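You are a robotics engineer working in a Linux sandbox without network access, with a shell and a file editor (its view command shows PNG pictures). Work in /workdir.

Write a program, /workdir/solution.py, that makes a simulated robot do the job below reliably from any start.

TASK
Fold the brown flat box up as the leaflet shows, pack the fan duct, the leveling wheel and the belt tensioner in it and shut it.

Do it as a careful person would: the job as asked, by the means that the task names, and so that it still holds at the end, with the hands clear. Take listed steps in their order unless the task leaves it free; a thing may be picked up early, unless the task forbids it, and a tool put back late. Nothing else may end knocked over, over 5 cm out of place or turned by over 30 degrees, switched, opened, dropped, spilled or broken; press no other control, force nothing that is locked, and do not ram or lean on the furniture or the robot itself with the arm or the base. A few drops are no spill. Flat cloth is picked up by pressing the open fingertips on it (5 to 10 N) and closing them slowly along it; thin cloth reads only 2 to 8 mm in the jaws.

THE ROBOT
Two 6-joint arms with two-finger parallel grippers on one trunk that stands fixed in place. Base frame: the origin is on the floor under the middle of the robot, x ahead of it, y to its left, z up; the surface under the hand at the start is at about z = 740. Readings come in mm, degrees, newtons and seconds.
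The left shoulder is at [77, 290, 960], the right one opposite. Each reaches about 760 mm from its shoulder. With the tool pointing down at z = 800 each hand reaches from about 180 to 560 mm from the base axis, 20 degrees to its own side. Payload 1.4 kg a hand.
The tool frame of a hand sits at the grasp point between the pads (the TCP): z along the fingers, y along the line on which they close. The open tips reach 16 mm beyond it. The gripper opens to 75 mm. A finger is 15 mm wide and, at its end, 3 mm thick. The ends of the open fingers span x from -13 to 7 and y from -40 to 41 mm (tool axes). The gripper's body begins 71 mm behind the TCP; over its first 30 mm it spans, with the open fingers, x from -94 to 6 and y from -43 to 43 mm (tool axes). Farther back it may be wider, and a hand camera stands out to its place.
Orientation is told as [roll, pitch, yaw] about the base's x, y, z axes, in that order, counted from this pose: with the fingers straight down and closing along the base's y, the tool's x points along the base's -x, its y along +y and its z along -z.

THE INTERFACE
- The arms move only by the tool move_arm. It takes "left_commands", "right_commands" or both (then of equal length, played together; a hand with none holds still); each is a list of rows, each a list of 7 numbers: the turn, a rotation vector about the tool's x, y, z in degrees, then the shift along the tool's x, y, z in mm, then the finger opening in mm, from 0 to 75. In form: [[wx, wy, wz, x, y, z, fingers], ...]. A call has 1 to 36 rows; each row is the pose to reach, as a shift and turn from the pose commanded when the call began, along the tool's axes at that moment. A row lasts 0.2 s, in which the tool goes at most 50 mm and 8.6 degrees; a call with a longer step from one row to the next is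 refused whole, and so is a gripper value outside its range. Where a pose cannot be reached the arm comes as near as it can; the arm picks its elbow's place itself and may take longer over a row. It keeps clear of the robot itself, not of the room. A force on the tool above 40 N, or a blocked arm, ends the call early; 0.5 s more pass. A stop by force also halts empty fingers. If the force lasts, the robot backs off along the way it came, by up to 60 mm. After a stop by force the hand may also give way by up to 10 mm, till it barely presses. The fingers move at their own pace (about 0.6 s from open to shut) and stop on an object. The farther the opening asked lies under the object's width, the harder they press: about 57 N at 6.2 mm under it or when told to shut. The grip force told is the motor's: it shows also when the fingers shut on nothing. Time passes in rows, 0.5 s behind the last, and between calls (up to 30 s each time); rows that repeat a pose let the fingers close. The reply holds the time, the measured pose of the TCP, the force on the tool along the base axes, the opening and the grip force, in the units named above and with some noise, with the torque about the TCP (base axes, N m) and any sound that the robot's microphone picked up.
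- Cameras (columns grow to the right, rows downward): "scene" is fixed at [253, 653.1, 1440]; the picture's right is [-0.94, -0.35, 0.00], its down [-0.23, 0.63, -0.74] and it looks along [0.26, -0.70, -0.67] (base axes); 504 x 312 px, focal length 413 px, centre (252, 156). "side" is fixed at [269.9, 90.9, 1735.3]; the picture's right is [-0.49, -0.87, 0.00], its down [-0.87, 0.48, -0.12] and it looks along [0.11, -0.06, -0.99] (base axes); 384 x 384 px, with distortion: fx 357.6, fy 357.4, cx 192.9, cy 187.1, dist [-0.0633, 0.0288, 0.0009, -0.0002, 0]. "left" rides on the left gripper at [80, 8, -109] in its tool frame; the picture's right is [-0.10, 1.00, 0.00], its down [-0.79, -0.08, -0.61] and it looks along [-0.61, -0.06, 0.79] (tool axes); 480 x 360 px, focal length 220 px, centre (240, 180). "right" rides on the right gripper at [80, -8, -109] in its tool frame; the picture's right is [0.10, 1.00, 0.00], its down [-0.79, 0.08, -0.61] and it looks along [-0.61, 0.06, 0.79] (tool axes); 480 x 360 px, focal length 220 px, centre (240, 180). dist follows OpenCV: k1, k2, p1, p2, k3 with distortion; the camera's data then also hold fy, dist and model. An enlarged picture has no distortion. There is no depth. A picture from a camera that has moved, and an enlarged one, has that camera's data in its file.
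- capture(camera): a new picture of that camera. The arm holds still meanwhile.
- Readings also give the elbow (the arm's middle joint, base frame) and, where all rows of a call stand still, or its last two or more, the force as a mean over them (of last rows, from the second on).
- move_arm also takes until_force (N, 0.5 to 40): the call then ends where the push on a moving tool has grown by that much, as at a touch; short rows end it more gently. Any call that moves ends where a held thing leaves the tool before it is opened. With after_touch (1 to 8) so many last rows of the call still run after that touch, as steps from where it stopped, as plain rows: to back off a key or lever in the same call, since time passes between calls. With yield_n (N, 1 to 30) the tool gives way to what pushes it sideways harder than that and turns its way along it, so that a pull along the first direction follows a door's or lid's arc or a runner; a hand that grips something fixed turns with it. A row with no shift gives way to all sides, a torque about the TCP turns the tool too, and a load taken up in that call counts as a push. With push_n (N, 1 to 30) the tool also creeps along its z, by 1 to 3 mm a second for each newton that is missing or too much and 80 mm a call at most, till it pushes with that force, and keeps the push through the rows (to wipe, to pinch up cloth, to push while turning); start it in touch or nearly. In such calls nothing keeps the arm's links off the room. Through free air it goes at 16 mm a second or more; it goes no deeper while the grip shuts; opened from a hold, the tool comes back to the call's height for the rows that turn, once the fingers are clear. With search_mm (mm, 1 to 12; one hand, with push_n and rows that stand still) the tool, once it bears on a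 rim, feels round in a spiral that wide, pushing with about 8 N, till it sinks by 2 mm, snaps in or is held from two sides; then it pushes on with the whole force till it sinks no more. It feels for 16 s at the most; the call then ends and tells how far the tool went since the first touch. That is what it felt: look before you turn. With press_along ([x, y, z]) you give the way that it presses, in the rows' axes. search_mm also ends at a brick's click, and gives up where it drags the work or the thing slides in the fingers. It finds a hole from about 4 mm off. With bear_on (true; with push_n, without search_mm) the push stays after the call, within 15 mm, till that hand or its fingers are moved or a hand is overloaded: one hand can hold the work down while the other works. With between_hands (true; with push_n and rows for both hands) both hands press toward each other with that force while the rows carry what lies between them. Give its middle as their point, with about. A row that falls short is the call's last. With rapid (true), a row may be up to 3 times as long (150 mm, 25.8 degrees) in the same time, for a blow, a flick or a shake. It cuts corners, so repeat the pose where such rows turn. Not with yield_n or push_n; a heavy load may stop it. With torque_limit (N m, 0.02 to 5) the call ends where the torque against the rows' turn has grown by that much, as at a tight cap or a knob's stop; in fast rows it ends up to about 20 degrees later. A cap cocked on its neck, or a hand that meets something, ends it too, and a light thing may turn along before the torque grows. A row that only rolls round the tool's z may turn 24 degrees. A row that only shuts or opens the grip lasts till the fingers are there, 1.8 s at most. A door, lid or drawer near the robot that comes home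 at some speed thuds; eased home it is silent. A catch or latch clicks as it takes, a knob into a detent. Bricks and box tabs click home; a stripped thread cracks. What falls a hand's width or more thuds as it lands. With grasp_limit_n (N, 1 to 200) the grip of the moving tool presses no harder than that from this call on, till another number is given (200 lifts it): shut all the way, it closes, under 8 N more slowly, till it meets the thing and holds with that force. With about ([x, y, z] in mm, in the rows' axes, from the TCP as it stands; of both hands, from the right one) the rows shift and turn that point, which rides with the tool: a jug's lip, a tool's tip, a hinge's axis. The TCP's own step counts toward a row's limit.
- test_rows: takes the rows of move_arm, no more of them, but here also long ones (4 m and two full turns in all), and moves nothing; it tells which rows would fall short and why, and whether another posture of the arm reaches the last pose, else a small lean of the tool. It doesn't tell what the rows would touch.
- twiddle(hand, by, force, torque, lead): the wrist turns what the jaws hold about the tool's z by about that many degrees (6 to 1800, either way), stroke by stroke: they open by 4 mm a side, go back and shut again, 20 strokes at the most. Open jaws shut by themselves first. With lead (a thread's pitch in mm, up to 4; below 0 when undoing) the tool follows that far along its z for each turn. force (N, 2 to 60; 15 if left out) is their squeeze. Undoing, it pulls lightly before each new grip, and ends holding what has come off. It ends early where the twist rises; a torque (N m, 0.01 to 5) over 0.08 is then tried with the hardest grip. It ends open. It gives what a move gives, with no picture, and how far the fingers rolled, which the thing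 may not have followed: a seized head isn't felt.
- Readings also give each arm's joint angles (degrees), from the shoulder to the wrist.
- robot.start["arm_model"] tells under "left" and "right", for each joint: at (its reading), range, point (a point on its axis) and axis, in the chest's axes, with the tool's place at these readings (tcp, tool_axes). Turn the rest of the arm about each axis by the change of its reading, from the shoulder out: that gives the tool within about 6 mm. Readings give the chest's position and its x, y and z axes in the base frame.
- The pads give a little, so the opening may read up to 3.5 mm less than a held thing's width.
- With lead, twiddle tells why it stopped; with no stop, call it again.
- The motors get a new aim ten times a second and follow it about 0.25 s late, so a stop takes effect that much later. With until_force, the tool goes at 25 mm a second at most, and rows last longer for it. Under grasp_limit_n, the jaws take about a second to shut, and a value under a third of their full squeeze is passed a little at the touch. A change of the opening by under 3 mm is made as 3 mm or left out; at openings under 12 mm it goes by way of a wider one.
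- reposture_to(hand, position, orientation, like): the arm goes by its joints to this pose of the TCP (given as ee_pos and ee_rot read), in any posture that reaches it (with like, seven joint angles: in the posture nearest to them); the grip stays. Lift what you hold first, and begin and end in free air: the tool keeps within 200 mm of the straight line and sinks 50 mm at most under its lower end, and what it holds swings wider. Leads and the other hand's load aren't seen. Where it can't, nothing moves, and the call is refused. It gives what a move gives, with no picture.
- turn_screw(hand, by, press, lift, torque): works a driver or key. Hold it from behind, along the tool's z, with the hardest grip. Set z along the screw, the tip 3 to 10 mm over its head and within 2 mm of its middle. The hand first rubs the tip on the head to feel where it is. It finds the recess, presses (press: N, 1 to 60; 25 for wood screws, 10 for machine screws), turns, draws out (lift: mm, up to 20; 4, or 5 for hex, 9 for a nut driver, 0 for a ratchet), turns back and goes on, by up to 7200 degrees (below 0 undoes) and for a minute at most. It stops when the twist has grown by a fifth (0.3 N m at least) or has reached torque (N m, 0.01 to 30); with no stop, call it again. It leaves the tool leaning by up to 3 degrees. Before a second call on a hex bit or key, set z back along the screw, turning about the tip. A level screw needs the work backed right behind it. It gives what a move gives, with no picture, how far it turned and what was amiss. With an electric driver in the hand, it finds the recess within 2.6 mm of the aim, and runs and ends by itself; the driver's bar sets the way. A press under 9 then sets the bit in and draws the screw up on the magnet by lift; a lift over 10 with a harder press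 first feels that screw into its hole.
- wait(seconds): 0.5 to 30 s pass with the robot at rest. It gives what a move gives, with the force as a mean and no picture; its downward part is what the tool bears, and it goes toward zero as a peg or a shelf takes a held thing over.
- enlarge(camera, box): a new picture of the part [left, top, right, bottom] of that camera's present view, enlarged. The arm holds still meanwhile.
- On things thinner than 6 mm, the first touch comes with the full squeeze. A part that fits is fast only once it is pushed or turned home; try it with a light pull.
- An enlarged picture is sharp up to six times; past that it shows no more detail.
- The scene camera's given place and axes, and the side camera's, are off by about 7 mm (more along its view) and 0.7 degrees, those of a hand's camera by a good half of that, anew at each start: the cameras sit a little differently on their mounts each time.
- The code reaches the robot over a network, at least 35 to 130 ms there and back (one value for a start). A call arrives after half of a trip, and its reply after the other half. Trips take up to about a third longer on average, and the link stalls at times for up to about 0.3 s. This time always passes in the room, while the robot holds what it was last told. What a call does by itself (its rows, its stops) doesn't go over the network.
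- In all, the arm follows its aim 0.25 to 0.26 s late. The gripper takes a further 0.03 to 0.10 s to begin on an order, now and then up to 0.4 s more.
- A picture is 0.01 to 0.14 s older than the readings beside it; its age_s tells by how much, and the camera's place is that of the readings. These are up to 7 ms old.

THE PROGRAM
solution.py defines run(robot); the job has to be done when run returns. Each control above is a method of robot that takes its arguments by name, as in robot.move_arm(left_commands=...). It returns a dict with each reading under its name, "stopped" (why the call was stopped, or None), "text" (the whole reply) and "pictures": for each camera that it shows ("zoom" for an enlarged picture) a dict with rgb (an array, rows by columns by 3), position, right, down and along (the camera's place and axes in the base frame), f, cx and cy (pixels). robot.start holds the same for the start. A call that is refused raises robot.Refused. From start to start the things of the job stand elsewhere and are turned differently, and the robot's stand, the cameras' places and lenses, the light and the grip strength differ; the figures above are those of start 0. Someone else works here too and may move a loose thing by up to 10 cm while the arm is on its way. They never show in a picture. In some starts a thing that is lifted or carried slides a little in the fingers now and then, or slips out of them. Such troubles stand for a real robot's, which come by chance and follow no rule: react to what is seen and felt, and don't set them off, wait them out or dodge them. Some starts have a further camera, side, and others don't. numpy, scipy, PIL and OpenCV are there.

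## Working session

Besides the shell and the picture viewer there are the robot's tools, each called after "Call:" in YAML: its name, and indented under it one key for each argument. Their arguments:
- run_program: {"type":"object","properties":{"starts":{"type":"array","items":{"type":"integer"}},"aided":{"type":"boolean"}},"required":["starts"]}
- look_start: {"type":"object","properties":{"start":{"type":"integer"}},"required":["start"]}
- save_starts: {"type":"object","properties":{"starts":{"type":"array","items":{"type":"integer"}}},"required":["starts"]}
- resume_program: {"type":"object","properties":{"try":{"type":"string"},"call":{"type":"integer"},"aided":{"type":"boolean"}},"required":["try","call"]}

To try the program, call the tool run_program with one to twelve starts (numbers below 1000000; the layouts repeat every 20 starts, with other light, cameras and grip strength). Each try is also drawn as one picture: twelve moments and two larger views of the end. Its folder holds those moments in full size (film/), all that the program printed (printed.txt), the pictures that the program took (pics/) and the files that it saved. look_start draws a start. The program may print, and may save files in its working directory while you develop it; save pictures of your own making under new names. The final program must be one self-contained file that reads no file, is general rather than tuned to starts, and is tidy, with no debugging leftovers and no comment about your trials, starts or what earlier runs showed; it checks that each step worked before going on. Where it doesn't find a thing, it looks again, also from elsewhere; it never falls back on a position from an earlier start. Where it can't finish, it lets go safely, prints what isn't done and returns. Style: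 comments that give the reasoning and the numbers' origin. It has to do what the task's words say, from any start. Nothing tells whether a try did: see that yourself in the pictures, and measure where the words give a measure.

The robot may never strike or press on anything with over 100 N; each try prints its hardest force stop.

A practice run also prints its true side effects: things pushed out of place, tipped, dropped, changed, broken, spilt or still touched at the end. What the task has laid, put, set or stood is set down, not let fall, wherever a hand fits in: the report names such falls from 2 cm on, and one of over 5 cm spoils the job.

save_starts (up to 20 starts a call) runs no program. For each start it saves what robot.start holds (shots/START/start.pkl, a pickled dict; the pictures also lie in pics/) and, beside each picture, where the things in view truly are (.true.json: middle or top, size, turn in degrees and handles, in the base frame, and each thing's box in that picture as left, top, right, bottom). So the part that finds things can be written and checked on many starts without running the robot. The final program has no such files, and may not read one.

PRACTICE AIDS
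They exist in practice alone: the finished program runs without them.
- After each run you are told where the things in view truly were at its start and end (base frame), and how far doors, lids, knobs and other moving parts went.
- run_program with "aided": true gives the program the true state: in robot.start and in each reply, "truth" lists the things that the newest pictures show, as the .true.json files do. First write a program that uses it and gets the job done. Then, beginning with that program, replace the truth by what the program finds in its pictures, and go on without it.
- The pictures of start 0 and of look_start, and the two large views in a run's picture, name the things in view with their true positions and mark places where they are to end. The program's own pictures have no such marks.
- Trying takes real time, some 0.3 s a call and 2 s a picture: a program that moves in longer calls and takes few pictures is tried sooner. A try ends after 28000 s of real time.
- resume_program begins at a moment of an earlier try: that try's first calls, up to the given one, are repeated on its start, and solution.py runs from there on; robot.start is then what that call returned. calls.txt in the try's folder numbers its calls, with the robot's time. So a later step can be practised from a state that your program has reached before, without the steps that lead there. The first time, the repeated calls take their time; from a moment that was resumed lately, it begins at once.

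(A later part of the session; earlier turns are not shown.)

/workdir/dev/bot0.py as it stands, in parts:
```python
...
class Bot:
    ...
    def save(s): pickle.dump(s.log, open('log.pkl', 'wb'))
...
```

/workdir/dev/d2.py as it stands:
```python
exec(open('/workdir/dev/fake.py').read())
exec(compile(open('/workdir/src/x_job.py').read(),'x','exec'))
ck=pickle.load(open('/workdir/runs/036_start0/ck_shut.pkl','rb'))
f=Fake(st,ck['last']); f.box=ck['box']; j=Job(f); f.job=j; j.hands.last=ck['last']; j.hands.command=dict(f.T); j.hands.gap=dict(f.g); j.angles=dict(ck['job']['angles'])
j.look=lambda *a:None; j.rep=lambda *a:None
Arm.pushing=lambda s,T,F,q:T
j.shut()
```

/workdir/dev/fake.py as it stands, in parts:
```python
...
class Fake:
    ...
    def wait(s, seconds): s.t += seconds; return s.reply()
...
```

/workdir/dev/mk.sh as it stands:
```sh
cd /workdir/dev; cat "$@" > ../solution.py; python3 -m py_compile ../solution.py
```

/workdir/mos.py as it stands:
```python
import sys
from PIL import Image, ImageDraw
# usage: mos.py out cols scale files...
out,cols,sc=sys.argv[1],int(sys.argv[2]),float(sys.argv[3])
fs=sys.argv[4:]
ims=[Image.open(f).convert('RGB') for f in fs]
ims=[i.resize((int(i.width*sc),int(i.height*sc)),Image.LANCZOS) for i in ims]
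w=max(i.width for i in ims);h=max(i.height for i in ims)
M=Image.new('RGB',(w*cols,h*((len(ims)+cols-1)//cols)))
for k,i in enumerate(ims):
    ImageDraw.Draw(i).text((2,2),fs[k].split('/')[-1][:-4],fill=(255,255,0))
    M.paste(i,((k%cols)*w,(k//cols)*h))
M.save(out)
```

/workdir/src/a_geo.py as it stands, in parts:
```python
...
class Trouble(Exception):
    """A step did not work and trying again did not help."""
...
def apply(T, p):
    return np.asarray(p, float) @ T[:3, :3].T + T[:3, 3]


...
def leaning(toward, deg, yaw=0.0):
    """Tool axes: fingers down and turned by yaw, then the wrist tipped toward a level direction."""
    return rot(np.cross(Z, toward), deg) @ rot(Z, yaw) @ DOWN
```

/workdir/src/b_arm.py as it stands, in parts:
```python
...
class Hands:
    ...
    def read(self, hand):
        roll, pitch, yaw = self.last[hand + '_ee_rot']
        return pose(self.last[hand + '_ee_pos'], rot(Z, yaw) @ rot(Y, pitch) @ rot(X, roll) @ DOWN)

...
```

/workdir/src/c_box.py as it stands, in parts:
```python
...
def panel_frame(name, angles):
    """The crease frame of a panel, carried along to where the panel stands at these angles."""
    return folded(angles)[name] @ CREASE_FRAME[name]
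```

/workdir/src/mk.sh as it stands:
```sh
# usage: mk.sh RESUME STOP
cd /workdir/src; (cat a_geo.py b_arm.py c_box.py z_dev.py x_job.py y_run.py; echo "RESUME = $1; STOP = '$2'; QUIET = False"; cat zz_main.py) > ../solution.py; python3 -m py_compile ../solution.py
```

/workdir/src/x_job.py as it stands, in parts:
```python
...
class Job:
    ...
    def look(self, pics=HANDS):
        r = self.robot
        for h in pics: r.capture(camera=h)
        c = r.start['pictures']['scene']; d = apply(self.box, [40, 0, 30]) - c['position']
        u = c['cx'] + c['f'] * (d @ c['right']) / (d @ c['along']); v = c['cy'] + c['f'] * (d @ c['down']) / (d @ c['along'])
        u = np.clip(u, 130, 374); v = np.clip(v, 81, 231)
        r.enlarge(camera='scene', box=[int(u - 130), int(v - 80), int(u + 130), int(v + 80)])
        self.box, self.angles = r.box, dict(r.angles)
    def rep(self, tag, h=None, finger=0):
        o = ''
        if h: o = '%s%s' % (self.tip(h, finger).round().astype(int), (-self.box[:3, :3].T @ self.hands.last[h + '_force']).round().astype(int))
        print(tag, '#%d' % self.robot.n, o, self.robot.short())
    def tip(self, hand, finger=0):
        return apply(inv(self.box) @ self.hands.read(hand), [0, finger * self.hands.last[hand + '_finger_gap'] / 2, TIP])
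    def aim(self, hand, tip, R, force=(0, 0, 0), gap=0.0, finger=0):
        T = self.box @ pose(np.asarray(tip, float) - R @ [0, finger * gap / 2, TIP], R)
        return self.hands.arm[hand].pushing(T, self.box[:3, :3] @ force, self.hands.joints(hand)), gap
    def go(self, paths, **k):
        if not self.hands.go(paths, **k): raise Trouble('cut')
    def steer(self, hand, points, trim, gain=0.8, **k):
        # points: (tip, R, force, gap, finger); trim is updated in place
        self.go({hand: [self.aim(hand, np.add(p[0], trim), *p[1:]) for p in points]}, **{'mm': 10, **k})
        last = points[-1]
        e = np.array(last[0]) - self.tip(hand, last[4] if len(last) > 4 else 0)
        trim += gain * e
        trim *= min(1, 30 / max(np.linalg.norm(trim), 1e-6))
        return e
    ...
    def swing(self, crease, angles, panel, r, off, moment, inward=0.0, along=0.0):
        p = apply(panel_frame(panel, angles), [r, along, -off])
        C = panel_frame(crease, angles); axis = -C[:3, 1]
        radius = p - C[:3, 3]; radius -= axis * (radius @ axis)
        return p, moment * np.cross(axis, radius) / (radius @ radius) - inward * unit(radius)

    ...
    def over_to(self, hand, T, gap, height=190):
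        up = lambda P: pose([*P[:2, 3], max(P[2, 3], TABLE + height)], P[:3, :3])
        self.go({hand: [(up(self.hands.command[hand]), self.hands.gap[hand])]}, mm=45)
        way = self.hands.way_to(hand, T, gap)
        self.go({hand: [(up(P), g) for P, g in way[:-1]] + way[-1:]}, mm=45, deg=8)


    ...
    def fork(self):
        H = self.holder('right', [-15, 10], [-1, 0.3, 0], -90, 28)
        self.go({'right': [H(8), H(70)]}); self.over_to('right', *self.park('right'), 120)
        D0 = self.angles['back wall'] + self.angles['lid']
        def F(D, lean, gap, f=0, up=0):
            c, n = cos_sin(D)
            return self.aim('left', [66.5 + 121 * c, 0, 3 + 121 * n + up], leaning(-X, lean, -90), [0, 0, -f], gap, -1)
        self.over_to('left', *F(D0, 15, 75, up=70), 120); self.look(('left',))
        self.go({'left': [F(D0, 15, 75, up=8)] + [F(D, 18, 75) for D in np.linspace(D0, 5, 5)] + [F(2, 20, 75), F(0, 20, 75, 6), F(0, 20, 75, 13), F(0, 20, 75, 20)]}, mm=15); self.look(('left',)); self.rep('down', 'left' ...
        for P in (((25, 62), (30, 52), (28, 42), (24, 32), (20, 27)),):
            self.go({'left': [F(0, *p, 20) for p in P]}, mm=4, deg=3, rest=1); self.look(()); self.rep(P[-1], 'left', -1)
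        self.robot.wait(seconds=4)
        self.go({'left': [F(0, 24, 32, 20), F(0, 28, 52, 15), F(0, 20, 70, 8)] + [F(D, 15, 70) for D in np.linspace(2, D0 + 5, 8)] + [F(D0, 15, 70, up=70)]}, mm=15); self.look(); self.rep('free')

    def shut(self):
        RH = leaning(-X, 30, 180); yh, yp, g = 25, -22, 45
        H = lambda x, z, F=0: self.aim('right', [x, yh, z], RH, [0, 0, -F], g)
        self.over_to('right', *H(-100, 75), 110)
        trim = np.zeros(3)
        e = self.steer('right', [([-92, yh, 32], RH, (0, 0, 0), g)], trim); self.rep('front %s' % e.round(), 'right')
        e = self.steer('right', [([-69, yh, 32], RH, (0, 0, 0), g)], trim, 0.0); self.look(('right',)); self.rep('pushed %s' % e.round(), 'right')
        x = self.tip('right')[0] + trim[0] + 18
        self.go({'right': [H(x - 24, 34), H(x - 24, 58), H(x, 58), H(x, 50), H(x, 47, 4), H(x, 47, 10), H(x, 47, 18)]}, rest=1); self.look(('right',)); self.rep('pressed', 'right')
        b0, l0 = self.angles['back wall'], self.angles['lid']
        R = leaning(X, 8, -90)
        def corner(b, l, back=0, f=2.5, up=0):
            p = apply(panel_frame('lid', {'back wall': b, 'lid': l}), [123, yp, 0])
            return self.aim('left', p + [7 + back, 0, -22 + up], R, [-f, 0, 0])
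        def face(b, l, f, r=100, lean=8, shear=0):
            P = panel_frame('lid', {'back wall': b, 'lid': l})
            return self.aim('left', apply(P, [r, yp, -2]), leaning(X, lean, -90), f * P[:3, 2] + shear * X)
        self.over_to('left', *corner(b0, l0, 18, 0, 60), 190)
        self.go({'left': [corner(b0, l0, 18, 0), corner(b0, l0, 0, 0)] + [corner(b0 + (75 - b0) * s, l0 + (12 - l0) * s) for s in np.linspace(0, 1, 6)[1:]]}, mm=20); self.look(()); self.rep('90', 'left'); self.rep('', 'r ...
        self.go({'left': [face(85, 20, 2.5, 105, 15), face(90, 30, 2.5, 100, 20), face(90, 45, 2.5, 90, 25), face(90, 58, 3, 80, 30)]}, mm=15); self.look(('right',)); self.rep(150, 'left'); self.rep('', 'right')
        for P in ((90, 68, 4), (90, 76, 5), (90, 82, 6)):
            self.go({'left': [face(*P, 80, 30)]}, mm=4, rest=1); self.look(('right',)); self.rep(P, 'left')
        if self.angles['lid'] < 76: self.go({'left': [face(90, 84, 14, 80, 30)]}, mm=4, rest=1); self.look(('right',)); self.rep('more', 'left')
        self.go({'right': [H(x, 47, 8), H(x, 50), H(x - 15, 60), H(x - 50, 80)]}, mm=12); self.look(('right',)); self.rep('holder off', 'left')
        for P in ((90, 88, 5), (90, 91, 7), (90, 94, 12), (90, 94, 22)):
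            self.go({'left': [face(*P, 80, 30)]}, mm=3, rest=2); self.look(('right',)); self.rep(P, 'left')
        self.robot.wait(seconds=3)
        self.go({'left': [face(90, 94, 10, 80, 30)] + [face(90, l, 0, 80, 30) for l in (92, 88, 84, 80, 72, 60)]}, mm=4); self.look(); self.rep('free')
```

Call:
resume_program:
  try: "035_start0"
  call: 216
  aided: true

```text
start 0: the program ran to its end; ended at 411 s after 65 calls; force stops 0; side effects: spares box lid is still touched; picture: runs/041_start0/film.png
truly, at the start (base frame, mm): brown flat box middle [347.0, 92.0, 741.0], turned -83.0 degrees; fan duct middle [334.0, -163.0, 753.0], turned -74.0 degrees; brown flat box inside top [349.0, 92.0, 743.0], turned -83.0 degrees; leveling wheel middle [412.0, -148.0, 753.0], turned -80.0 degrees; belt tensioner middle [491.0, -134.0, 753.0], turned -88.0 degrees; spares tray middle [412.0, -148.0, 744.0], turned -80.0 degrees; brown flat box left side middle [335.0, 195.0, 741.0], turned to 0.0 degrees (shut 90.0, open 0.0); brown flat box front wall middle [260.0, 82.0, 741.0], turned to -0.0 degrees (shut 90.0, open 0.0); brown flat box left front ear middle [245.0, 184.0, 741.0], turned to -0.0 degrees (shut 90.0, open 0.0); brown flat box wall top middle [235.0, 79.0, 741.0], turned to -0.0 degrees (shut 90.0, open 0.0); brown flat box inner wall middle [211.0, 76.0, 741.0], turned to 0.0 degrees (shut 90.0, open 0.0); brown flat box left back ear middle [422.0, 205.0, 741.0], turned to 0.0 degrees (shut 90.0, open 0.0); brown flat box back wall middle [435.0, 103.0, 741.0], turned to -0.0 degrees (shut 90.0, open 0.0); brown flat box right side middle [360.0, -10.0, 741.0], turned to 0.0 degrees (shut 90.0, open 0.0); brown flat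 box right front ear middle [270.0, -21.0, 741.0], turned to -0.0 degrees (shut 90.0, open 0.0); brown flat box right back ear middle [447.0, 1.0, 741.0], turned to 0.0 degrees (shut 90.0, open 0.0)
truly, at the end (base frame, mm): brown flat box middle [367.0, 160.0, 741.0], turned 14.0 degrees; fan duct middle [334.0, -163.0, 753.0], turned -74.0 degrees; brown flat box inside top [367.0, 161.0, 743.0], turned 14.0 degrees; leveling wheel middle [412.0, -148.0, 753.0], turned -80.0 degrees; belt tensioner middle [491.0, -134.0, 753.0], turned -88.0 degrees; brown flat box lid middle [363.0, 177.0, 814.0], turned to 68.2 degrees (shut 90.0, open 0.0); brown flat box right lid wing middle [440.0, 187.0, 801.0], turned to 89.1 degrees (shut 90.0, open 0.0); brown flat box lid flap middle [380.0, 112.0, 854.0], turned to -8.3 degrees (shut 90.0, open 0.0); brown flat box wall top middle [383.0, 98.0, 785.0], turned to 85.2 degrees (shut 90.0, open 0.0); brown flat box front wall middle [384.0, 95.0, 763.0], turned to 89.3 degrees (shut 90.0, open 0.0); brown flat box inner wall middle [382.0, 102.0, 764.0], turned to 93.9 degrees (shut 90.0, open 0.0); brown flat box right side middle [446.0, 180.0, 763.0], turned to 90.8 degrees (shut 90.0, open 0.0); brown flat box back wall middle [350.0, 227.0, 763.0], turned to 82.9 degrees (shut 90.0, open 0.0); brown flat box right back ear middle [406.0, 235.0, 763.0], turned to 89.2 degrees (shut 90.0, open 0.0); brown flat box left lid wing middle [291.0, 148.0, 801.0], turned to 90.3 degrees (shut 90.0, open 0.0); brown flat box left back ear middle [296.0, 207.0, 763.0], turned to 89.0 degrees (shut 90.0, open 0.0)
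truly, parts that move: brown flat box left side turns from 90 (shut) to 0 (open) degrees: 0 at the start, 0 to 88.9 on the way, 88.9 at the end; brown flat box front wall turns from 90 (shut) to 0 (open) degrees: -0 at the start, -0 to 90.6 on the way, 89.3 at the end; brown flat box left front ear turns from 90 (shut) to 0 (open) degrees: -0 at the start, -0 to 90.9 on the way, 90.9 at the end; brown flat box wall top turns from 90 (shut) to 0 (open) degrees: -0 at the start, -0 to 85.2 on the way, 85.2 at the end; brown flat box inner wall turns from 90 (shut) to 0 (open) degrees: 0 at the start, 0 to 94.1 on the way, 93.9 at the end; brown flat box left back ear turns from 90 (shut) to 0 (open) degrees: 0 at the start, 0 to 89.3 on the way, 89 at the end; brown flat box back wall turns from 90 (shut) to 0 (open) degrees: -0 at the start, -0 to 90.6 on the way, 82.9 at the end; brown flat box right side turns from 90 (shut) to 0 (open) degrees: 0 at the start, 0 to 90.9 on the way, 90.8 at the end
== fork call 216 t 332.7
down #226 [175  -1   0][ -3  -1 -18] box 377 159 109 t30 BW 30 LF 65 LW 91 RW 89
(20, 27) #228 [182  -1   0][  1   2 -18] box 377 159 109 t30 BW 30 LF 153 LW 91 RW 89
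free #233  box 380 150 109 t0 BW 30 LF 89 LW 91 RW 89
== shut call 233 t 357.0
front [ 1.  1. -2.] #236 [-93  24  34][ 1 -3 -2] box 380 150 109 t0 LF 89 LW 91 RW 89
pushed [ 0. -1. -0.] #239 [-75  26  32][ 0 -2 -1] box 378 156 109 t0 LF 89 LW 91 RW 89
pressed #242 [-60  27  48][  1   1 -20] box 378 156 108 t0 LF 89 LW 91 RW 89
90 #246 [ 85 -22 146][-1  0  1] box 378 156 108 t1 BW 79 LID 7 LF 89 LW 91 RW 89
 #246 [-59  27  48][  1   0 -22] box 378 156 108 t1 BW 79 LID 7 LF 89 LW 91 RW 89
150 #249 [ -5 -23  92][ 1  1 -1] box 378 156 108 t0 BW 91 LID 56 LF 89 LW 91 RW 89
 #249 [-59  27  48][  1   1 -21] box 378 156 108 t0 BW 91 LID 56 LF 89 LW 91 RW 89
(90, 68, 4) #252 [ -8 -21  82][-3 -1 -7] box 378 156 108 t0 BW 91 LID 62 LF 89 LW 91 RW 89
(90, 76, 5) #255 [ -8 -21  81][ -6  -2 -14] box 378 156 108 t0 BW 91 LID 62 LF 88 LW 91 RW 89
(90, 82, 6) #258 [ -8 -21  80][ -8  -1 -20] box 378 156 108 t0 BW 91 LID 62 LF 88 LW 91 RW 89
more #261 [ -8 -21  78][ -9   0 -27] box 378 156 108 t0 BW 91 LID 62 LF 87 LW 91 RW 89
holder off #264 [-15 -22  45][ -1   2 -10] box 368 163 105 t0 BW 87 LID 93 LF -29 LW 91 RW 89
(90, 88, 5) #267 [-14 -23  46][ 1  1 -4] box 368 163 105 t0 BW 87 LID 92 LF -22 LW 91 RW 89
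(90, 91, 7) #270 [-14 -22  46][ 0  1 -7] box 368 163 105 t0 BW 87 LID 92 LF -22 LW 91 RW 89
(90, 94, 12) #273 [-13 -23  42][  0   1 -13] box 368 163 105 t0 BW 87 LID 94 LF -43 LW 91 RW 89
(90, 94, 22) #276 [-11 -21  37][  0   1 -20] box 368 163 105 t0 BW 87 LID 96 LF -70 LW 90 RW 89
free #281  box 367 160 104 t0 BW 83 LID 68 LF -8 LW 90 RW 89
== end call 281 t 410.3
```

```bash
cd /workdir; python3 mos.py v/a.png 3 0.8 $(ls runs/041_start0/pics/*right.png | sed -n '3,11p')
```

```text
(no output)
```

View /workdir/v/a.png

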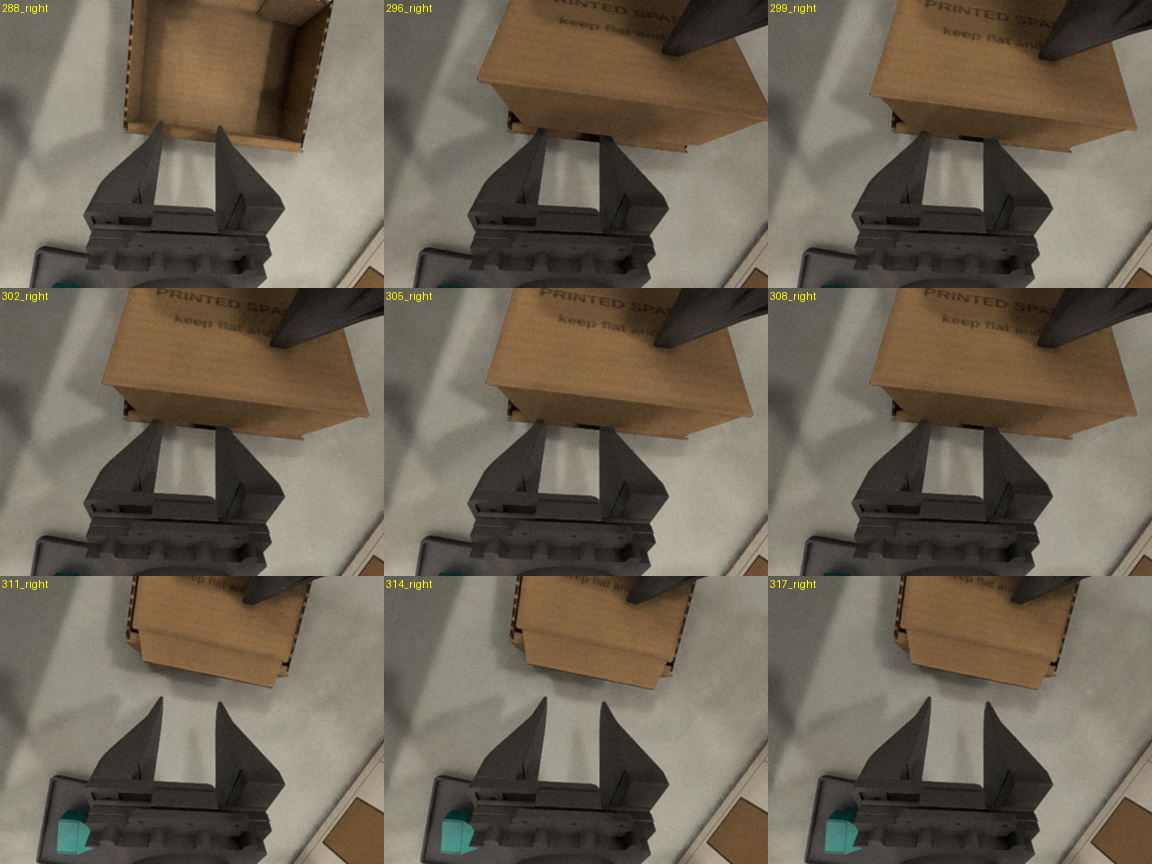

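```bash
cd /workdir/src; python3 - <<'E'
s=open('x_job.py').read()
i=s.index("        self.go({'left': [face(85, 20, 2.5, 105, 15), face(90, 30, 2.5, 100, 20)")
s=s[:i]+'''        r = 65
        self.go({'left': [face(85, 20, 2.5, 105, 15), face(90, 30, 2.5, 95, 20), face(90, 45, 3.5, 80, 25), face(90, 60, 4, r, 25)]}, mm=15); self.look(('right',)); self.rep(150, 'left'); self.rep('', 'right')
        self.go({'right': [H(x, 47, 10), H(x, 47, 3), H(x - 3, 52), H(x - 25, 57)]}, mm=12); self.look(('right',)); self.rep('holder off', 'left')
        self.go({'left': [face(90, 75, 4.5, r, 25)]}, mm=4, rest=1); self.look(('right',)); self.rep('landed', 'left')
        for dx, l in ((-4, 75), (6, 76), (14, 78), (16, 84)):
            self.go({'left': [face(90, l, 4.5, r, 25)], 'right': [H(x + dx, 57)]}, mm=4, rest=1); self.look(('right',)); self.rep((dx, l), 'right')
        self.go({'right': [H(x - 15, 60), H(x - 40, 70)]}, mm=12); self.look(('right',)); self.rep('pusher off', 'left')
        if self.angles['lid flap'] < 80 or self.angles['lid'] < 77: raise Trouble('flap')
        for P in ((90, 88, 5), (90, 91, 7), (90, 94, 12), (90, 94, 22)):
            self.go({'left': [face(*P, r, 25, -2)]}, mm=3, rest=2); self.look(('right',)); self.rep(P, 'left')
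        self.robot.wait(seconds=3)
        self.go({'left': [face(90, 94, 10, r, 25)] + [face(90, l, 0, r, 25) for l in (92, 88, 84, 80, 72, 60)]}, mm=4); self.look(); self.rep('free')
'''
s=s.replace("RH = leaning(-X, 30, 180)","RH = leaning(-X, 34, 180)").replace("trim[0] + 18","trim[0] + 15")
open('x_job.py','w').write(s)
E
cd ..; python3 dev/d2.py | sed -n 9,20p; cd src; sh mk.sh "('041_start0','shut')" end
```

```text
    9 shut:332                           rows  9 apart  50 margin 31 reach 336-371 
   10 shut:333                           rows  5 apart  53 margin  6 reach 406-410 r:inner_wall r:wall_top
   11 shut:334                           rows  6 apart  79 margin 56 reach 334-335 
   12 shut:336                           rows  7 apart  59 margin  6 reach 334-410 
   13 shut:336                           rows  4 apart  49 margin  5 reach 334-412 
   14 shut:336                           rows  4 apart  41 margin  4 reach 334-413 
   15 shut:336                           rows  3 apart  39 margin  4 reach 333-414 
   16 shut:337                           rows  6 apart  48 margin  5 reach 406-412 
Traceback (most recent call last):
  File "/workdir/dev/d2.py", line 7, in <module>
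    j.shut()
    ~~~~~~^^
  File "x", line 338, in shut
Trouble: flap
```

Call:
resume_program:
  try: "041_start0"
  call: 233
  aided: true

```text
start 0: the program ran to its end; ended at 390 s after 37 calls; force stops 0; side effects: spares box lid is still touched; picture: runs/042_start0/film.png
truly, at the start (base frame, mm): brown flat box middle [347.0, 92.0, 741.0], turned -83.0 degrees; fan duct middle [334.0, -163.0, 753.0], turned -74.0 degrees; brown flat box inside top [349.0, 92.0, 743.0], turned -83.0 degrees; leveling wheel middle [412.0, -148.0, 753.0], turned -80.0 degrees; belt tensioner middle [491.0, -134.0, 753.0], turned -88.0 degrees; spares tray middle [412.0, -148.0, 744.0], turned -80.0 degrees; brown flat box left side middle [335.0, 195.0, 741.0], turned to 0.0 degrees (shut 90.0, open 0.0); brown flat box front wall middle [260.0, 82.0, 741.0], turned to -0.0 degrees (shut 90.0, open 0.0); brown flat box left front ear middle [245.0, 184.0, 741.0], turned to -0.0 degrees (shut 90.0, open 0.0); brown flat box wall top middle [235.0, 79.0, 741.0], turned to -0.0 degrees (shut 90.0, open 0.0); brown flat box inner wall middle [211.0, 76.0, 741.0], turned to 0.0 degrees (shut 90.0, open 0.0); brown flat box left back ear middle [422.0, 205.0, 741.0], turned to 0.0 degrees (shut 90.0, open 0.0); brown flat box back wall middle [435.0, 103.0, 741.0], turned to -0.0 degrees (shut 90.0, open 0.0); brown flat box right side middle [360.0, -10.0, 741.0], turned to 0.0 degrees (shut 90.0, open 0.0); brown flat box right front ear middle [270.0, -21.0, 741.0], turned to -0.0 degrees (shut 90.0, open 0.0); brown flat box right back ear middle [447.0, 1.0, 741.0], turned to 0.0 degrees (shut 90.0, open 0.0)
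truly, at the end (base frame, mm): brown flat box middle [377.0, 159.0, 741.0], turned 18.0 degrees; fan duct middle [334.0, -163.0, 753.0], turned -74.0 degrees; brown flat box inside top [376.0, 161.0, 743.0], turned 18.0 degrees; leveling wheel middle [412.0, -148.0, 753.0], turned -80.0 degrees; belt tensioner middle [491.0, -134.0, 753.0], turned -88.0 degrees; brown flat box lid middle [375.0, 166.0, 802.0], turned to 72.6 degrees (shut 90.0, open 0.0); brown flat box lid flap middle [394.0, 105.0, 804.0], turned to 88.8 degrees (shut 90.0, open 0.0); brown flat box wall top middle [396.0, 98.0, 785.0], turned to 85.0 degrees (shut 90.0, open 0.0); brown flat box right lid wing middle [450.0, 182.0, 788.0], turned to 89.2 degrees (shut 90.0, open 0.0); brown flat box front wall middle [397.0, 95.0, 763.0], turned to 89.3 degrees (shut 90.0, open 0.0); brown flat box inner wall middle [395.0, 102.0, 764.0], turned to 94.0 degrees (shut 90.0, open 0.0); brown flat box right side middle [454.0, 183.0, 763.0], turned to 90.9 degrees (shut 90.0, open 0.0); brown flat box back wall middle [357.0, 222.0, 763.0], turned to 90.6 degrees (shut 90.0, open 0.0); brown flat box right back ear middle [412.0, 236.0, 762.0], turned to 90.0 degrees (shut 90.0, open 0.0); brown flat box left lid wing middle [304.0, 136.0, 788.0], turned to 91.2 degrees (shut 90.0, open 0.0); brown flat box left back ear middle [303.0, 202.0, 763.0], turned to 90.0 degrees (shut 90.0, open 0.0)
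truly, parts that move: brown flat box left side turns from 90 (shut) to 0 (open) degrees: 0 at the start, 0 to 88.9 on the way, 88.9 at the end; brown flat box front wall turns from 90 (shut) to 0 (open) degrees: -0 at the start, -0 to 90.6 on the way, 89.3 at the end; brown flat box left front ear turns from 90 (shut) to 0 (open) degrees: -0 at the start, -0 to 90.9 on the way, 90.9 at the end; brown flat box wall top turns from 90 (shut) to 0 (open) degrees: -0 at the start, -0 to 85 on the way, 85 at the end; brown flat box inner wall turns from 90 (shut) to 0 (open) degrees: 0 at the start, 0 to 94.1 on the way, 94 at the end; brown flat box left back ear turns from 90 (shut) to 0 (open) degrees: 0 at the start, 0 to 90 on the way, 90 at the end; brown flat box back wall turns from 90 (shut) to 0 (open) degrees: -0 at the start, -0 to 90.6 on the way, 90.6 at the end; brown flat box right side turns from 90 (shut) to 0 (open) degrees: 0 at the start, 0 to 90.9 on the way, 90.9 at the end
== shut call 233 t 357.0
front [ 2.  2. -2.] #236 [-94  23  34][1 0 0] box 380 150 109 t0 LF 89 LW 91 RW 89
pushed [-0. -1. -0.] #239 [-75  26  32][1 4 2] box 378 156 109 t0 LF 89 LW 91 RW 89
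pressed #242 [-62  27  48][  1   0 -21] box 378 156 109 t0 LF 89 LW 91 RW 89
90 #246 [ 86 -21 145][-2 -3  1] box 378 156 109 t0 BW 78 LID 7 LF 89 LW 91 RW 89
 #246 [-61  27  48][  2  -2 -20] box 378 156 109 t0 BW 78 LID 7 LF 89 LW 91 RW 89
150 #249 [  3 -23  82][ 1 -1 -4] box 378 156 109 t0 BW 91 LID 59 LF 89 LW 91 RW 89
 #249 [-61  27  48][  2  -1 -21] box 378 156 109 t0 BW 91 LID 59 LF 89 LW 91 RW 89
holder off #252 [  4 -23  82][-1  0 -2] box 378 156 109 t0 BW 91 LID 59 LF 89 LW 91 RW 89
landed #255 [  2 -22  64][-1  0 -5] box 377 157 108 t0 BW 90 LID 73 LF 89 LW 91 RW 89
(-4, 75) #258 [-68  23  54][ 1  3 -1] box 377 157 108 t0 BW 90 LID 73 LF 89 LW 91 RW 89
(6, 76) #261 [-66  20  54][ 3 -1 -1] box 377 157 108 t0 BW 90 LID 73 LF 90 LW 91 RW 89
(14, 78) #264 [-65  17  55][ 6 -2 -3] box 377 158 108 t0 BW 91 LID 72 LF 91 LW 91 RW 89
(16, 84) #267 [-65  17  54][ 7 -3 -2] box 377 159 108 t0 BW 91 LID 72 LF 91 LW 91 RW 89
pusher off #270 [  1 -22  63][-3 -1 -9] box 377 159 108 t0 BW 91 LID 73 LF 89 LW 91 RW 89
TROUBLE flap box 377 159 108 t0 BW 91 LID 73 LF 89 LW 91 RW 89
```

```bash
cd /workdir; python3 - <<'E'
from PIL import Image
import glob
fs=sorted(glob.glob('runs/042_start0/pics/*right.png'))[-9:]
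M=Image.new('RGB',(1200,810))
for k,f in enumerate(fs):
    M.paste(Image.open(f).convert('RGB').crop((110,70,390,259)).resize((400,270),Image.LANCZOS),((k%3)*400,(k//3)*270))
M.save('v/a.png'); print(fs)
E
```

```text
['runs/042_start0/pics/289_right.png', 'runs/042_start0/pics/297_right.png', 'runs/042_start0/pics/300_right.png', 'runs/042_start0/pics/303_right.png', 'runs/042_start0/pics/306_right.png', 'runs/042_start0/pics/309_right.png', 'runs/042_start0/pics/312_right.png', 'runs/042_start0/pics/315_right.png', 'runs/042_start0/pics/318_right.png']
```

View /workdir/v/a.png

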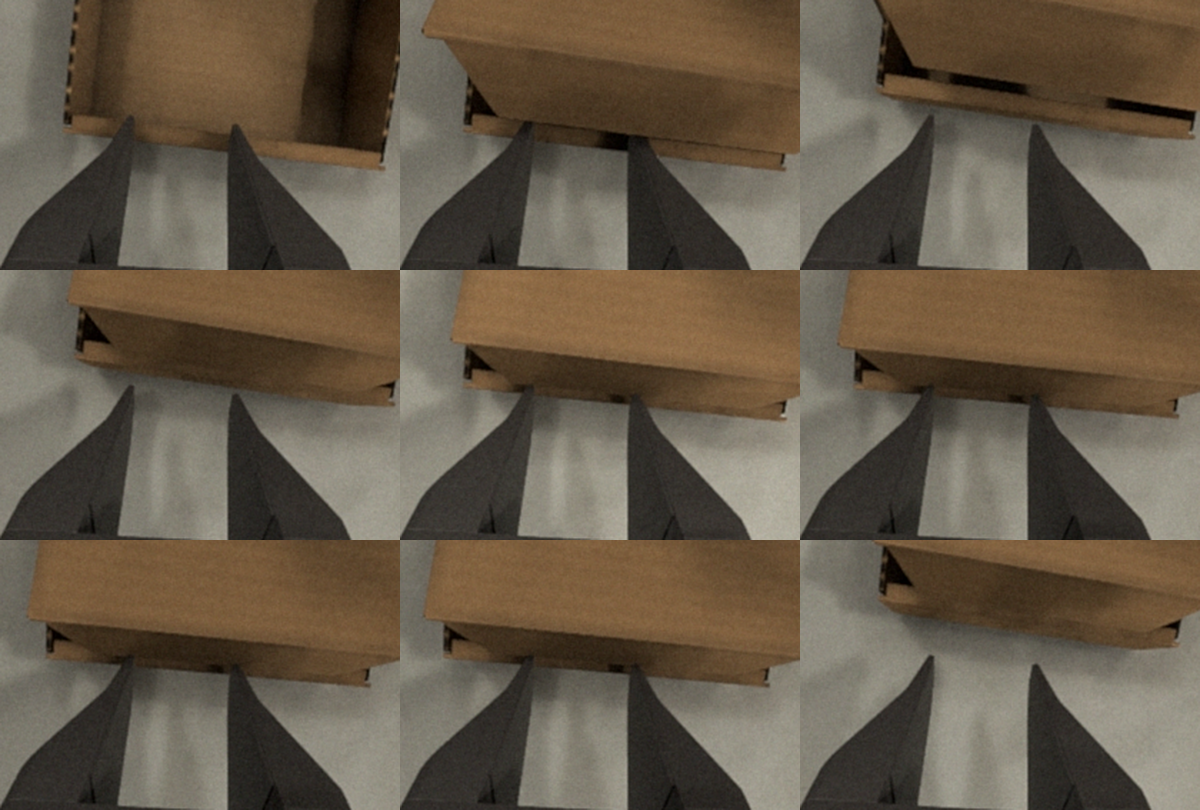

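```bash
cd /workdir/src; python3 - <<'E'
s=open('x_job.py').read()
i=s.index("        r = 65\n")
j=s.index("        self.go({'right': [H(x - 15, 60), H(x - 40, 70)]}")
s=s[:i]+'''        r = 60
        self.go({'left': [face(85, 20, 2.5, 105, 15), face(90, 30, 2.5, 95, 20), face(90, 45, 3.5, 80, 25), face(90, 60, 4, r, 25)]}, mm=15); self.look(('right',)); self.rep(150, 'left'); self.rep('', 'right')
        self.go({'right': [H(x, 47, 10), H(x, 47, 3), H(x - 3, 52), H(x - 20, 64)]}, mm=12)
        def drawn(l, dx, shear, f=4.5):
            P = panel_frame('lid', {'back wall': 90, 'lid': l})
            return self.aim('left', apply(P, [r, yp, -2]) + dx * X, leaning(X, 25, -90), f * P[:3, 2] + shear * X)
        for P in ((69, 0, 0), (69, 6, 2), (69, 12, 3)):
            self.go({'left': [drawn(*P)]}, mm=4, rest=1); self.look(('right',)); self.rep(P, 'left')
        push = lambda dx, z, F: self.aim('right', [x + dx, yh, z], RH, [F, 0, 0], g)
        for dx, z, F, l, f in ((8, 64, 1, 69, 4.5), (14, 64, 4, 69, 4.5), (14, 57, 4, 74, 5), (14, 54, 2, 81, 6)):
            self.go({'left': [drawn(l, 12, 3, f)], 'right': [push(dx, z, F)]}, mm=4, rest=1); self.look(('right',)); self.rep((dx, l), 'right')
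'''+s[j:]
open('x_job.py','w').write(s)
E
sh mk.sh "('041_start0','shut')" end
```

```text
(no output)
```

Call:
resume_program:
  try: "041_start0"
  call: 233
  aided: true

```text
start 0: the program ran to its end; ended at 416 s after 58 calls; force stops 0; side effects: spares box lid is still touched; picture: runs/043_start0/film.png
truly, at the start (base frame, mm): brown flat box middle [347.0, 92.0, 741.0], turned -83.0 degrees; fan duct middle [334.0, -163.0, 753.0], turned -74.0 degrees; brown flat box inside top [349.0, 92.0, 743.0], turned -83.0 degrees; leveling wheel middle [412.0, -148.0, 753.0], turned -80.0 degrees; belt tensioner middle [491.0, -134.0, 753.0], turned -88.0 degrees; spares tray middle [412.0, -148.0, 744.0], turned -80.0 degrees; brown flat box left side middle [335.0, 195.0, 741.0], turned to 0.0 degrees (shut 90.0, open 0.0); brown flat box front wall middle [260.0, 82.0, 741.0], turned to -0.0 degrees (shut 90.0, open 0.0); brown flat box left front ear middle [245.0, 184.0, 741.0], turned to -0.0 degrees (shut 90.0, open 0.0); brown flat box wall top middle [235.0, 79.0, 741.0], turned to -0.0 degrees (shut 90.0, open 0.0); brown flat box inner wall middle [211.0, 76.0, 741.0], turned to 0.0 degrees (shut 90.0, open 0.0); brown flat box left back ear middle [422.0, 205.0, 741.0], turned to 0.0 degrees (shut 90.0, open 0.0); brown flat box back wall middle [435.0, 103.0, 741.0], turned to -0.0 degrees (shut 90.0, open 0.0); brown flat box right side middle [360.0, -10.0, 741.0], turned to 0.0 degrees (shut 90.0, open 0.0); brown flat box right front ear middle [270.0, -21.0, 741.0], turned to -0.0 degrees (shut 90.0, open 0.0); brown flat box right back ear middle [447.0, 1.0, 741.0], turned to 0.0 degrees (shut 90.0, open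 0.0)
truly, at the end (base frame, mm): brown flat box middle [342.0, 175.0, 741.0], turned -11.0 degrees; fan duct middle [334.0, -163.0, 753.0], turned -74.0 degrees; brown flat box inside top [343.0, 176.0, 743.0], turned -11.0 degrees; leveling wheel middle [412.0, -148.0, 753.0], turned -80.0 degrees; belt tensioner middle [491.0, -134.0, 753.0], turned -88.0 degrees; brown flat box lid middle [347.0, 197.0, 819.0], turned to 64.5 degrees (shut 90.0, open 0.0); brown flat box wall top middle [330.0, 112.0, 785.0], turned to 84.9 degrees (shut 90.0, open 0.0); brown flat box right lid wing middle [420.0, 171.0, 807.0], turned to 89.2 degrees (shut 90.0, open 0.0); brown flat box front wall middle [329.0, 109.0, 763.0], turned to 89.3 degrees (shut 90.0, open 0.0); brown flat box inner wall middle [331.0, 116.0, 764.0], turned to 94.1 degrees (shut 90.0, open 0.0); brown flat box lid flap middle [335.0, 138.0, 840.0], turned to 89.1 degrees (shut 90.0, open 0.0); brown flat box back wall middle [356.0, 244.0, 763.0], turned to 80.9 degrees (shut 90.0, open 0.0); brown flat box right back ear middle [410.0, 226.0, 763.0], turned to 89.1 degrees (shut 90.0, open 0.0); brown flat box right side middle [422.0, 159.0, 763.0], turned to 90.8 degrees (shut 90.0, open 0.0); brown flat box left lid wing middle [269.0, 201.0, 807.0], turned to 90.5 degrees (shut 90.0, open 0.0); brown flat box left back ear middle [298.0, 248.0, 763.0], turned to 88.9 degrees (shut 90.0, open 0.0)
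truly, parts that move: brown flat box left side turns from 90 (shut) to 0 (open) degrees: 0 at the start, 0 to 88.9 on the way, 88.9 at the end; brown flat box front wall turns from 90 (shut) to 0 (open) degrees: -0 at the start, -0 to 90.6 on the way, 89.3 at the end; brown flat box left front ear turns from 90 (shut) to 0 (open) degrees: -0 at the start, -0 to 90.9 on the way, 89.5 at the end; brown flat box wall top turns from 90 (shut) to 0 (open) degrees: -0 at the start, -0 to 85 on the way, 84.9 at the end; brown flat box inner wall turns from 90 (shut) to 0 (open) degrees: 0 at the start, 0 to 94.1 on the way, 94.1 at the end; brown flat box left back ear turns from 90 (shut) to 0 (open) degrees: 0 at the start, 0 to 94.3 on the way, 88.9 at the end; brown flat box back wall turns from 90 (shut) to 0 (open) degrees: -0 at the start, -0 to 90.7 on the way, 80.9 at the end; brown flat box right side turns from 90 (shut) to 0 (open) degrees: 0 at the start, 0 to 90.9 on the way, 90.8 at the end
== shut call 233 t 357.0
front [ 2.  2. -2.] #236 [-94  23  34][1 0 0] box 380 150 109 t0 LF 89 LW 91 RW 89
pushed [-0. -1. -0.] #239 [-75  26  32][1 4 2] box 378 156 109 t0 LF 89 LW 91 RW 89
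pressed #242 [-61  27  48][  2   1 -21] box 378 156 109 t0 LF 89 LW 91 RW 89
90 #246 [ 86 -21 145][-2 -2  1] box 378 156 109 t1 BW 78 LID 7 LF 89 LW 91 RW 89
 #246 [-61  27  48][  2  -1 -20] box 378 156 109 t1 BW 78 LID 7 LF 89 LW 91 RW 89
150 #249 [  7 -23  79][ 0 -3 -4] box 378 156 109 t0 BW 91 LID 59 LF 89 LW 91 RW 89
 #249 [-61  27  48][  1   0 -20] box 378 156 109 t0 BW 91 LID 59 LF 89 LW 91 RW 89
(69, 0, 0) #253 [  6 -21  68][ 0  1 -3] box 378 157 108 t0 BW 90 LID 69 LF 89 LW 91 RW 89
(69, 6, 2) #256 [ 18 -21  64][ 0 -1 -3] box 377 158 108 t0 BW 88 LID 71 LF 89 LW 91 RW 89
(69, 12, 3) #259 [ 27 -21  61][3 4 0] box 376 159 108 t0 BW 85 LID 75 LF 89 LW 91 RW 89
(8, 69) #262 [-58  23  64][ 2 -1  0] box 373 164 107 t0 BW 85 LID 78 LF 98 LW 91 RW 89
(14, 69) #265 [-56  17  64][2 1 0] box 364 175 101 t0 BW 85 LID 79 LF 113 LW 91 RW 89
(14, 74) #268 [-62  18  55][0 2 1] box 354 190 91 t0 BW 86 LID 80 LF 114 LW 91 RW 89
(14, 81) #271 [-67  22  49][0 2 0] box 347 201 83 t0 BW 86 LID 84 LF 110 RW 89
pusher off #274 [ 22 -21  51][ 0 -1 -4] box 347 202 83 t0 BW 86 LID 84 LF 91 RW 89
(90, 88, 5) #277 [ 15 -20  44][-1  0 -2] box 345 193 82 t0 BW 91 LID 90 LF 91 RW 89
(90, 91, 7) #280 [ 15 -20  41][-2  0 -5] box 344 188 81 t0 BW 91 LID 92 LF 89 LW 90 RW 89
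(90, 94, 12) #283 [ 15 -20  40][ -3   1 -12] box 344 188 81 t0 BW 91 LID 92 LF 89 LW 90 RW 89
(90, 94, 22) #286 [ 16 -20  38][ -3   1 -21] box 344 188 81 t0 BW 91 LID 92 LF 89 LW 90 RW 89
free #291  box 342 175 79 t0 BW 81 LID 64 LF 89 LW 90 RW 89
== end call 291 t 415.9
```

```bash
cd /workdir/src; cp x_job.py ../dev/x_job_old43.py; python3 - <<'E'
s=open('x_job.py').read()
i=s.index("        D0 = self.angles['back wall'] + self.angles['lid']")
s=s[:i]+'''        self.look()

    def shut(self):
        RH = leaning(-X, 34, 180); g = 55
        H = lambda x, z, F=0: self.aim('right', [x, 0, z], RH, [0, 0, -F], g)
        self.over_to('right', *H(-100, 75), 110)
        trim = np.zeros(3)
        e = self.steer('right', [([-92, 0, 32], RH, (0, 0, 0), g)], trim); self.rep('front %s' % e.round(), 'right')
        e = self.steer('right', [([-69, 0, 32], RH, (0, 0, 0), g)], trim, 0.0); self.look(('right',)); self.rep('pushed %s' % e.round(), 'right')
        x = self.tip('right')[0] + trim[0] + 13
        self.go({'right': [H(x - 24, 34), H(x - 24, 58), H(x, 58), H(x, 50), H(x, 47, 4), H(x, 47, 10), H(x, 47, 18)]}, rest=1); self.look(('right',)); self.rep('pressed', 'right')
        b0, l0, f0 = self.angles['back wall'], self.angles['lid'], self.angles['lid flap']
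        R = leaning(X, 8, -90)
        def corner(b, l, back=0, f=2.5, up=0):
            p = apply(panel_frame('lid', {'back wall': b, 'lid': l}), [123, 0, 0])
            return self.aim('left', p + [7 + back, 0, -22 + up], R, [-f, 0, 0])
        def face(b, l, f, r, lean, gap=0, stop=0):
            P = panel_frame('lid', {'back wall': b, 'lid': l})
            return apply(P, [r, 0, -2]), leaning(X, lean, -90), f * P[:3, 2] - stop * X, gap, -1
        L = lambda *a: self.aim('left', *face(*a))
        self.over_to('left', *corner(b0, l0, 18, 0, 60), 190)
        self.go({'left': [corner(b0, l0, 18, 0), corner(b0, l0, 0, 0)] + [corner(b0 + (75 - b0) * s, l0 + (12 - l0) * s) for s in np.linspace(0, 1, 6)[1:]]}, mm=20); self.look(()); self.rep('90', 'left'); self.rep('', 'right')
        r = 56
        self.go({'left': [L(85, 20, 2.5, 105, 15), L(90, 30, 2.5, 95, 22), L(90, 45, 3.5, 75, 30), L(90, 56, 4, r, 36)]}, mm=15); self.look(('right',)); self.rep(146, 'left')
        self.go({'left': [L(90, 56, 4, r, 38, 75), L(90, 56, 4, r, 48, 75), L(90, 56, 4, r, 49, 62)]}, mm=8, rest=1); self.look(('right',)); self.rep('straddle', 'left', -1); self.rep('', 'left', 1)
        def push(l, f, off=0, d=24, load=1):
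            angles = {'back wall': 90, 'lid': l, 'lid flap': f}
            p, F = self.swing('lid flap', angles, 'lid flap', d, 1.5 + off, 6 * max(f - f0, 0) * load)
            p = p - 7 * RH[:, 0]; p[2] = max(p[2], 50)
            return p, RH, F * [1, 1, 0.5], g
        p = push(62, f0, 14)[0]
        self.go({'right': [H(x, 47, 10), H(x, 47, 3), H(x - 3, 52), H(x - 35, 62), H(x - 35, p[2])]}, mm=14)
        tl, tr = np.zeros(3), np.zeros(3)
        def both(*steps, gain=0.7):
            rows = {'left': [], 'right': []}
            for l, f, off, press in steps:
                A = push(l, f, off); B = face(90, l, press, r, 105 - l, 62, A[2][0])
                rows['right'].append(self.aim('right', A[0] + tr, *A[1:])); rows['left'].append(self.aim('left', B[0] + tl, *B[1:]))
            self.go(rows, mm=5, rest=1)
            er, el = A[0] - self.tip('right'), B[0] - self.tip('left', -1)
            tr[:] += gain * er; tl[:] += gain * el
            self.look(('right',)); self.rep('%s L%s R%s' % (steps[-1], el.round(), er.round()), 'right')
        both((62, f0, 10, 4.5))
        both((62, f0, 0, 4.5), (63, 80, 0, 4))
        both((65, 93, 0, 4))
        both((68, 105, 0, 6))
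        both((76, 105, 0, 8), gain=0.3)
        both((82, 98, 0, 14), gain=0)
        self.go({'right': [H(-75, 58), H(-100, 70)], 'left': [L(90, 83, 12, r, 22, 62, 2)]}, mm=10); self.look(('right',)); self.rep('pusher off', 'left', -1)
        if self.angles['lid flap'] < 75 or self.angles['lid'] < 76: raise Trouble('flap')
        for P in ((90, 88, 14), (90, 92, 22)):
            self.go({'left': [L(*P, r, 15, 62, 3)]}, mm=3, rest=2); self.look(('right',)); self.rep(P, 'left', -1)
        self.robot.wait(seconds=3)
        self.go({'left': [L(90, 92, 10, r, 15, 62)] + [L(90, l, 0, r, 15, 72) for l in (92, 84, 72, 50)]}, mm=4); self.look(); self.rep('free')
        for _ in range(2): self.robot.wait(seconds=15); self.look(('right',)); self.rep('later')
'''
open('x_job.py','w').write(s)
E
cd ..; sed -i 's/j.shut()/j.angles["lid flap"]=65; j.shut()/' dev/d2.py; python3 dev/d2.py 2>&1 | head -24; cd src; sh mk.sh "('035_start0','fork')" end
```

```text
    1 shut:306 over_to:228               rows  1 apart 382 margin 16 reach 395-395 
    2 shut:306 over_to:230               rows 12 apart 205 margin 13 reach 399-431 
    3 shut:308                           rows  5 apart 199 margin 12 reach 428-430 
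    4 shut:309                           rows  3 apart 176 margin  9 reach 429-431 r:front_wall
    5 shut:311                           rows  8 apart 161 margin  7 reach 430-435 r:front_wall r:inner_wall r:wall_top
    6 shut:321 over_to:228               rows  1 apart 167 margin 18 reach 357-357 
    7 shut:321 over_to:230               rows  7 apart 176 margin 19 reach 319-357 
    8 shut:322                           rows 15 apart 107 margin 31 reach 294-350 l:lid_flap
    9 shut:324                           rows 10 apart  56 margin 32 reach 291-353 
   10 shut:325                           rows  9 apart  79 margin 39 reach 268-288 l:right_lid_wing
   11 shut:332                           rows  9 apart  79 margin  7 reach 430-435 r:front_wall r:inner_wall r:wall_top
   12 shut:343 both:339                  rows  5 apart  88 margin 10 reach 269-437 l:right_lid_wing
   13 shut:344 both:339                  rows  5 apart  76 margin  8 reach 273-436 l:right_lid_wing
   14 shut:345 both:339                  rows  3 apart  72 margin  8 reach 275-435 l:right_lid_wing
   15 shut:346 both:339                  rows  3 apart  68 margin  7 reach 278-435 l:right_lid_wing
   16 shut:347 both:339                  rows  4 apart  67 margin  8 reach 283-435 
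   17 shut:348 both:339                  rows  2 apart  67 margin  8 reach 301-433 
   18 shut:349                           rows  5 apart  73 margin  9 reach 302-432 
Traceback (most recent call last):
  File "/workdir/dev/d2.py", line 7, in <module>
    j.angles["lid flap"]=65; j.shut()
                             ~~~~~~^^
  File "x", line 350, in shut
Trouble: flap
```

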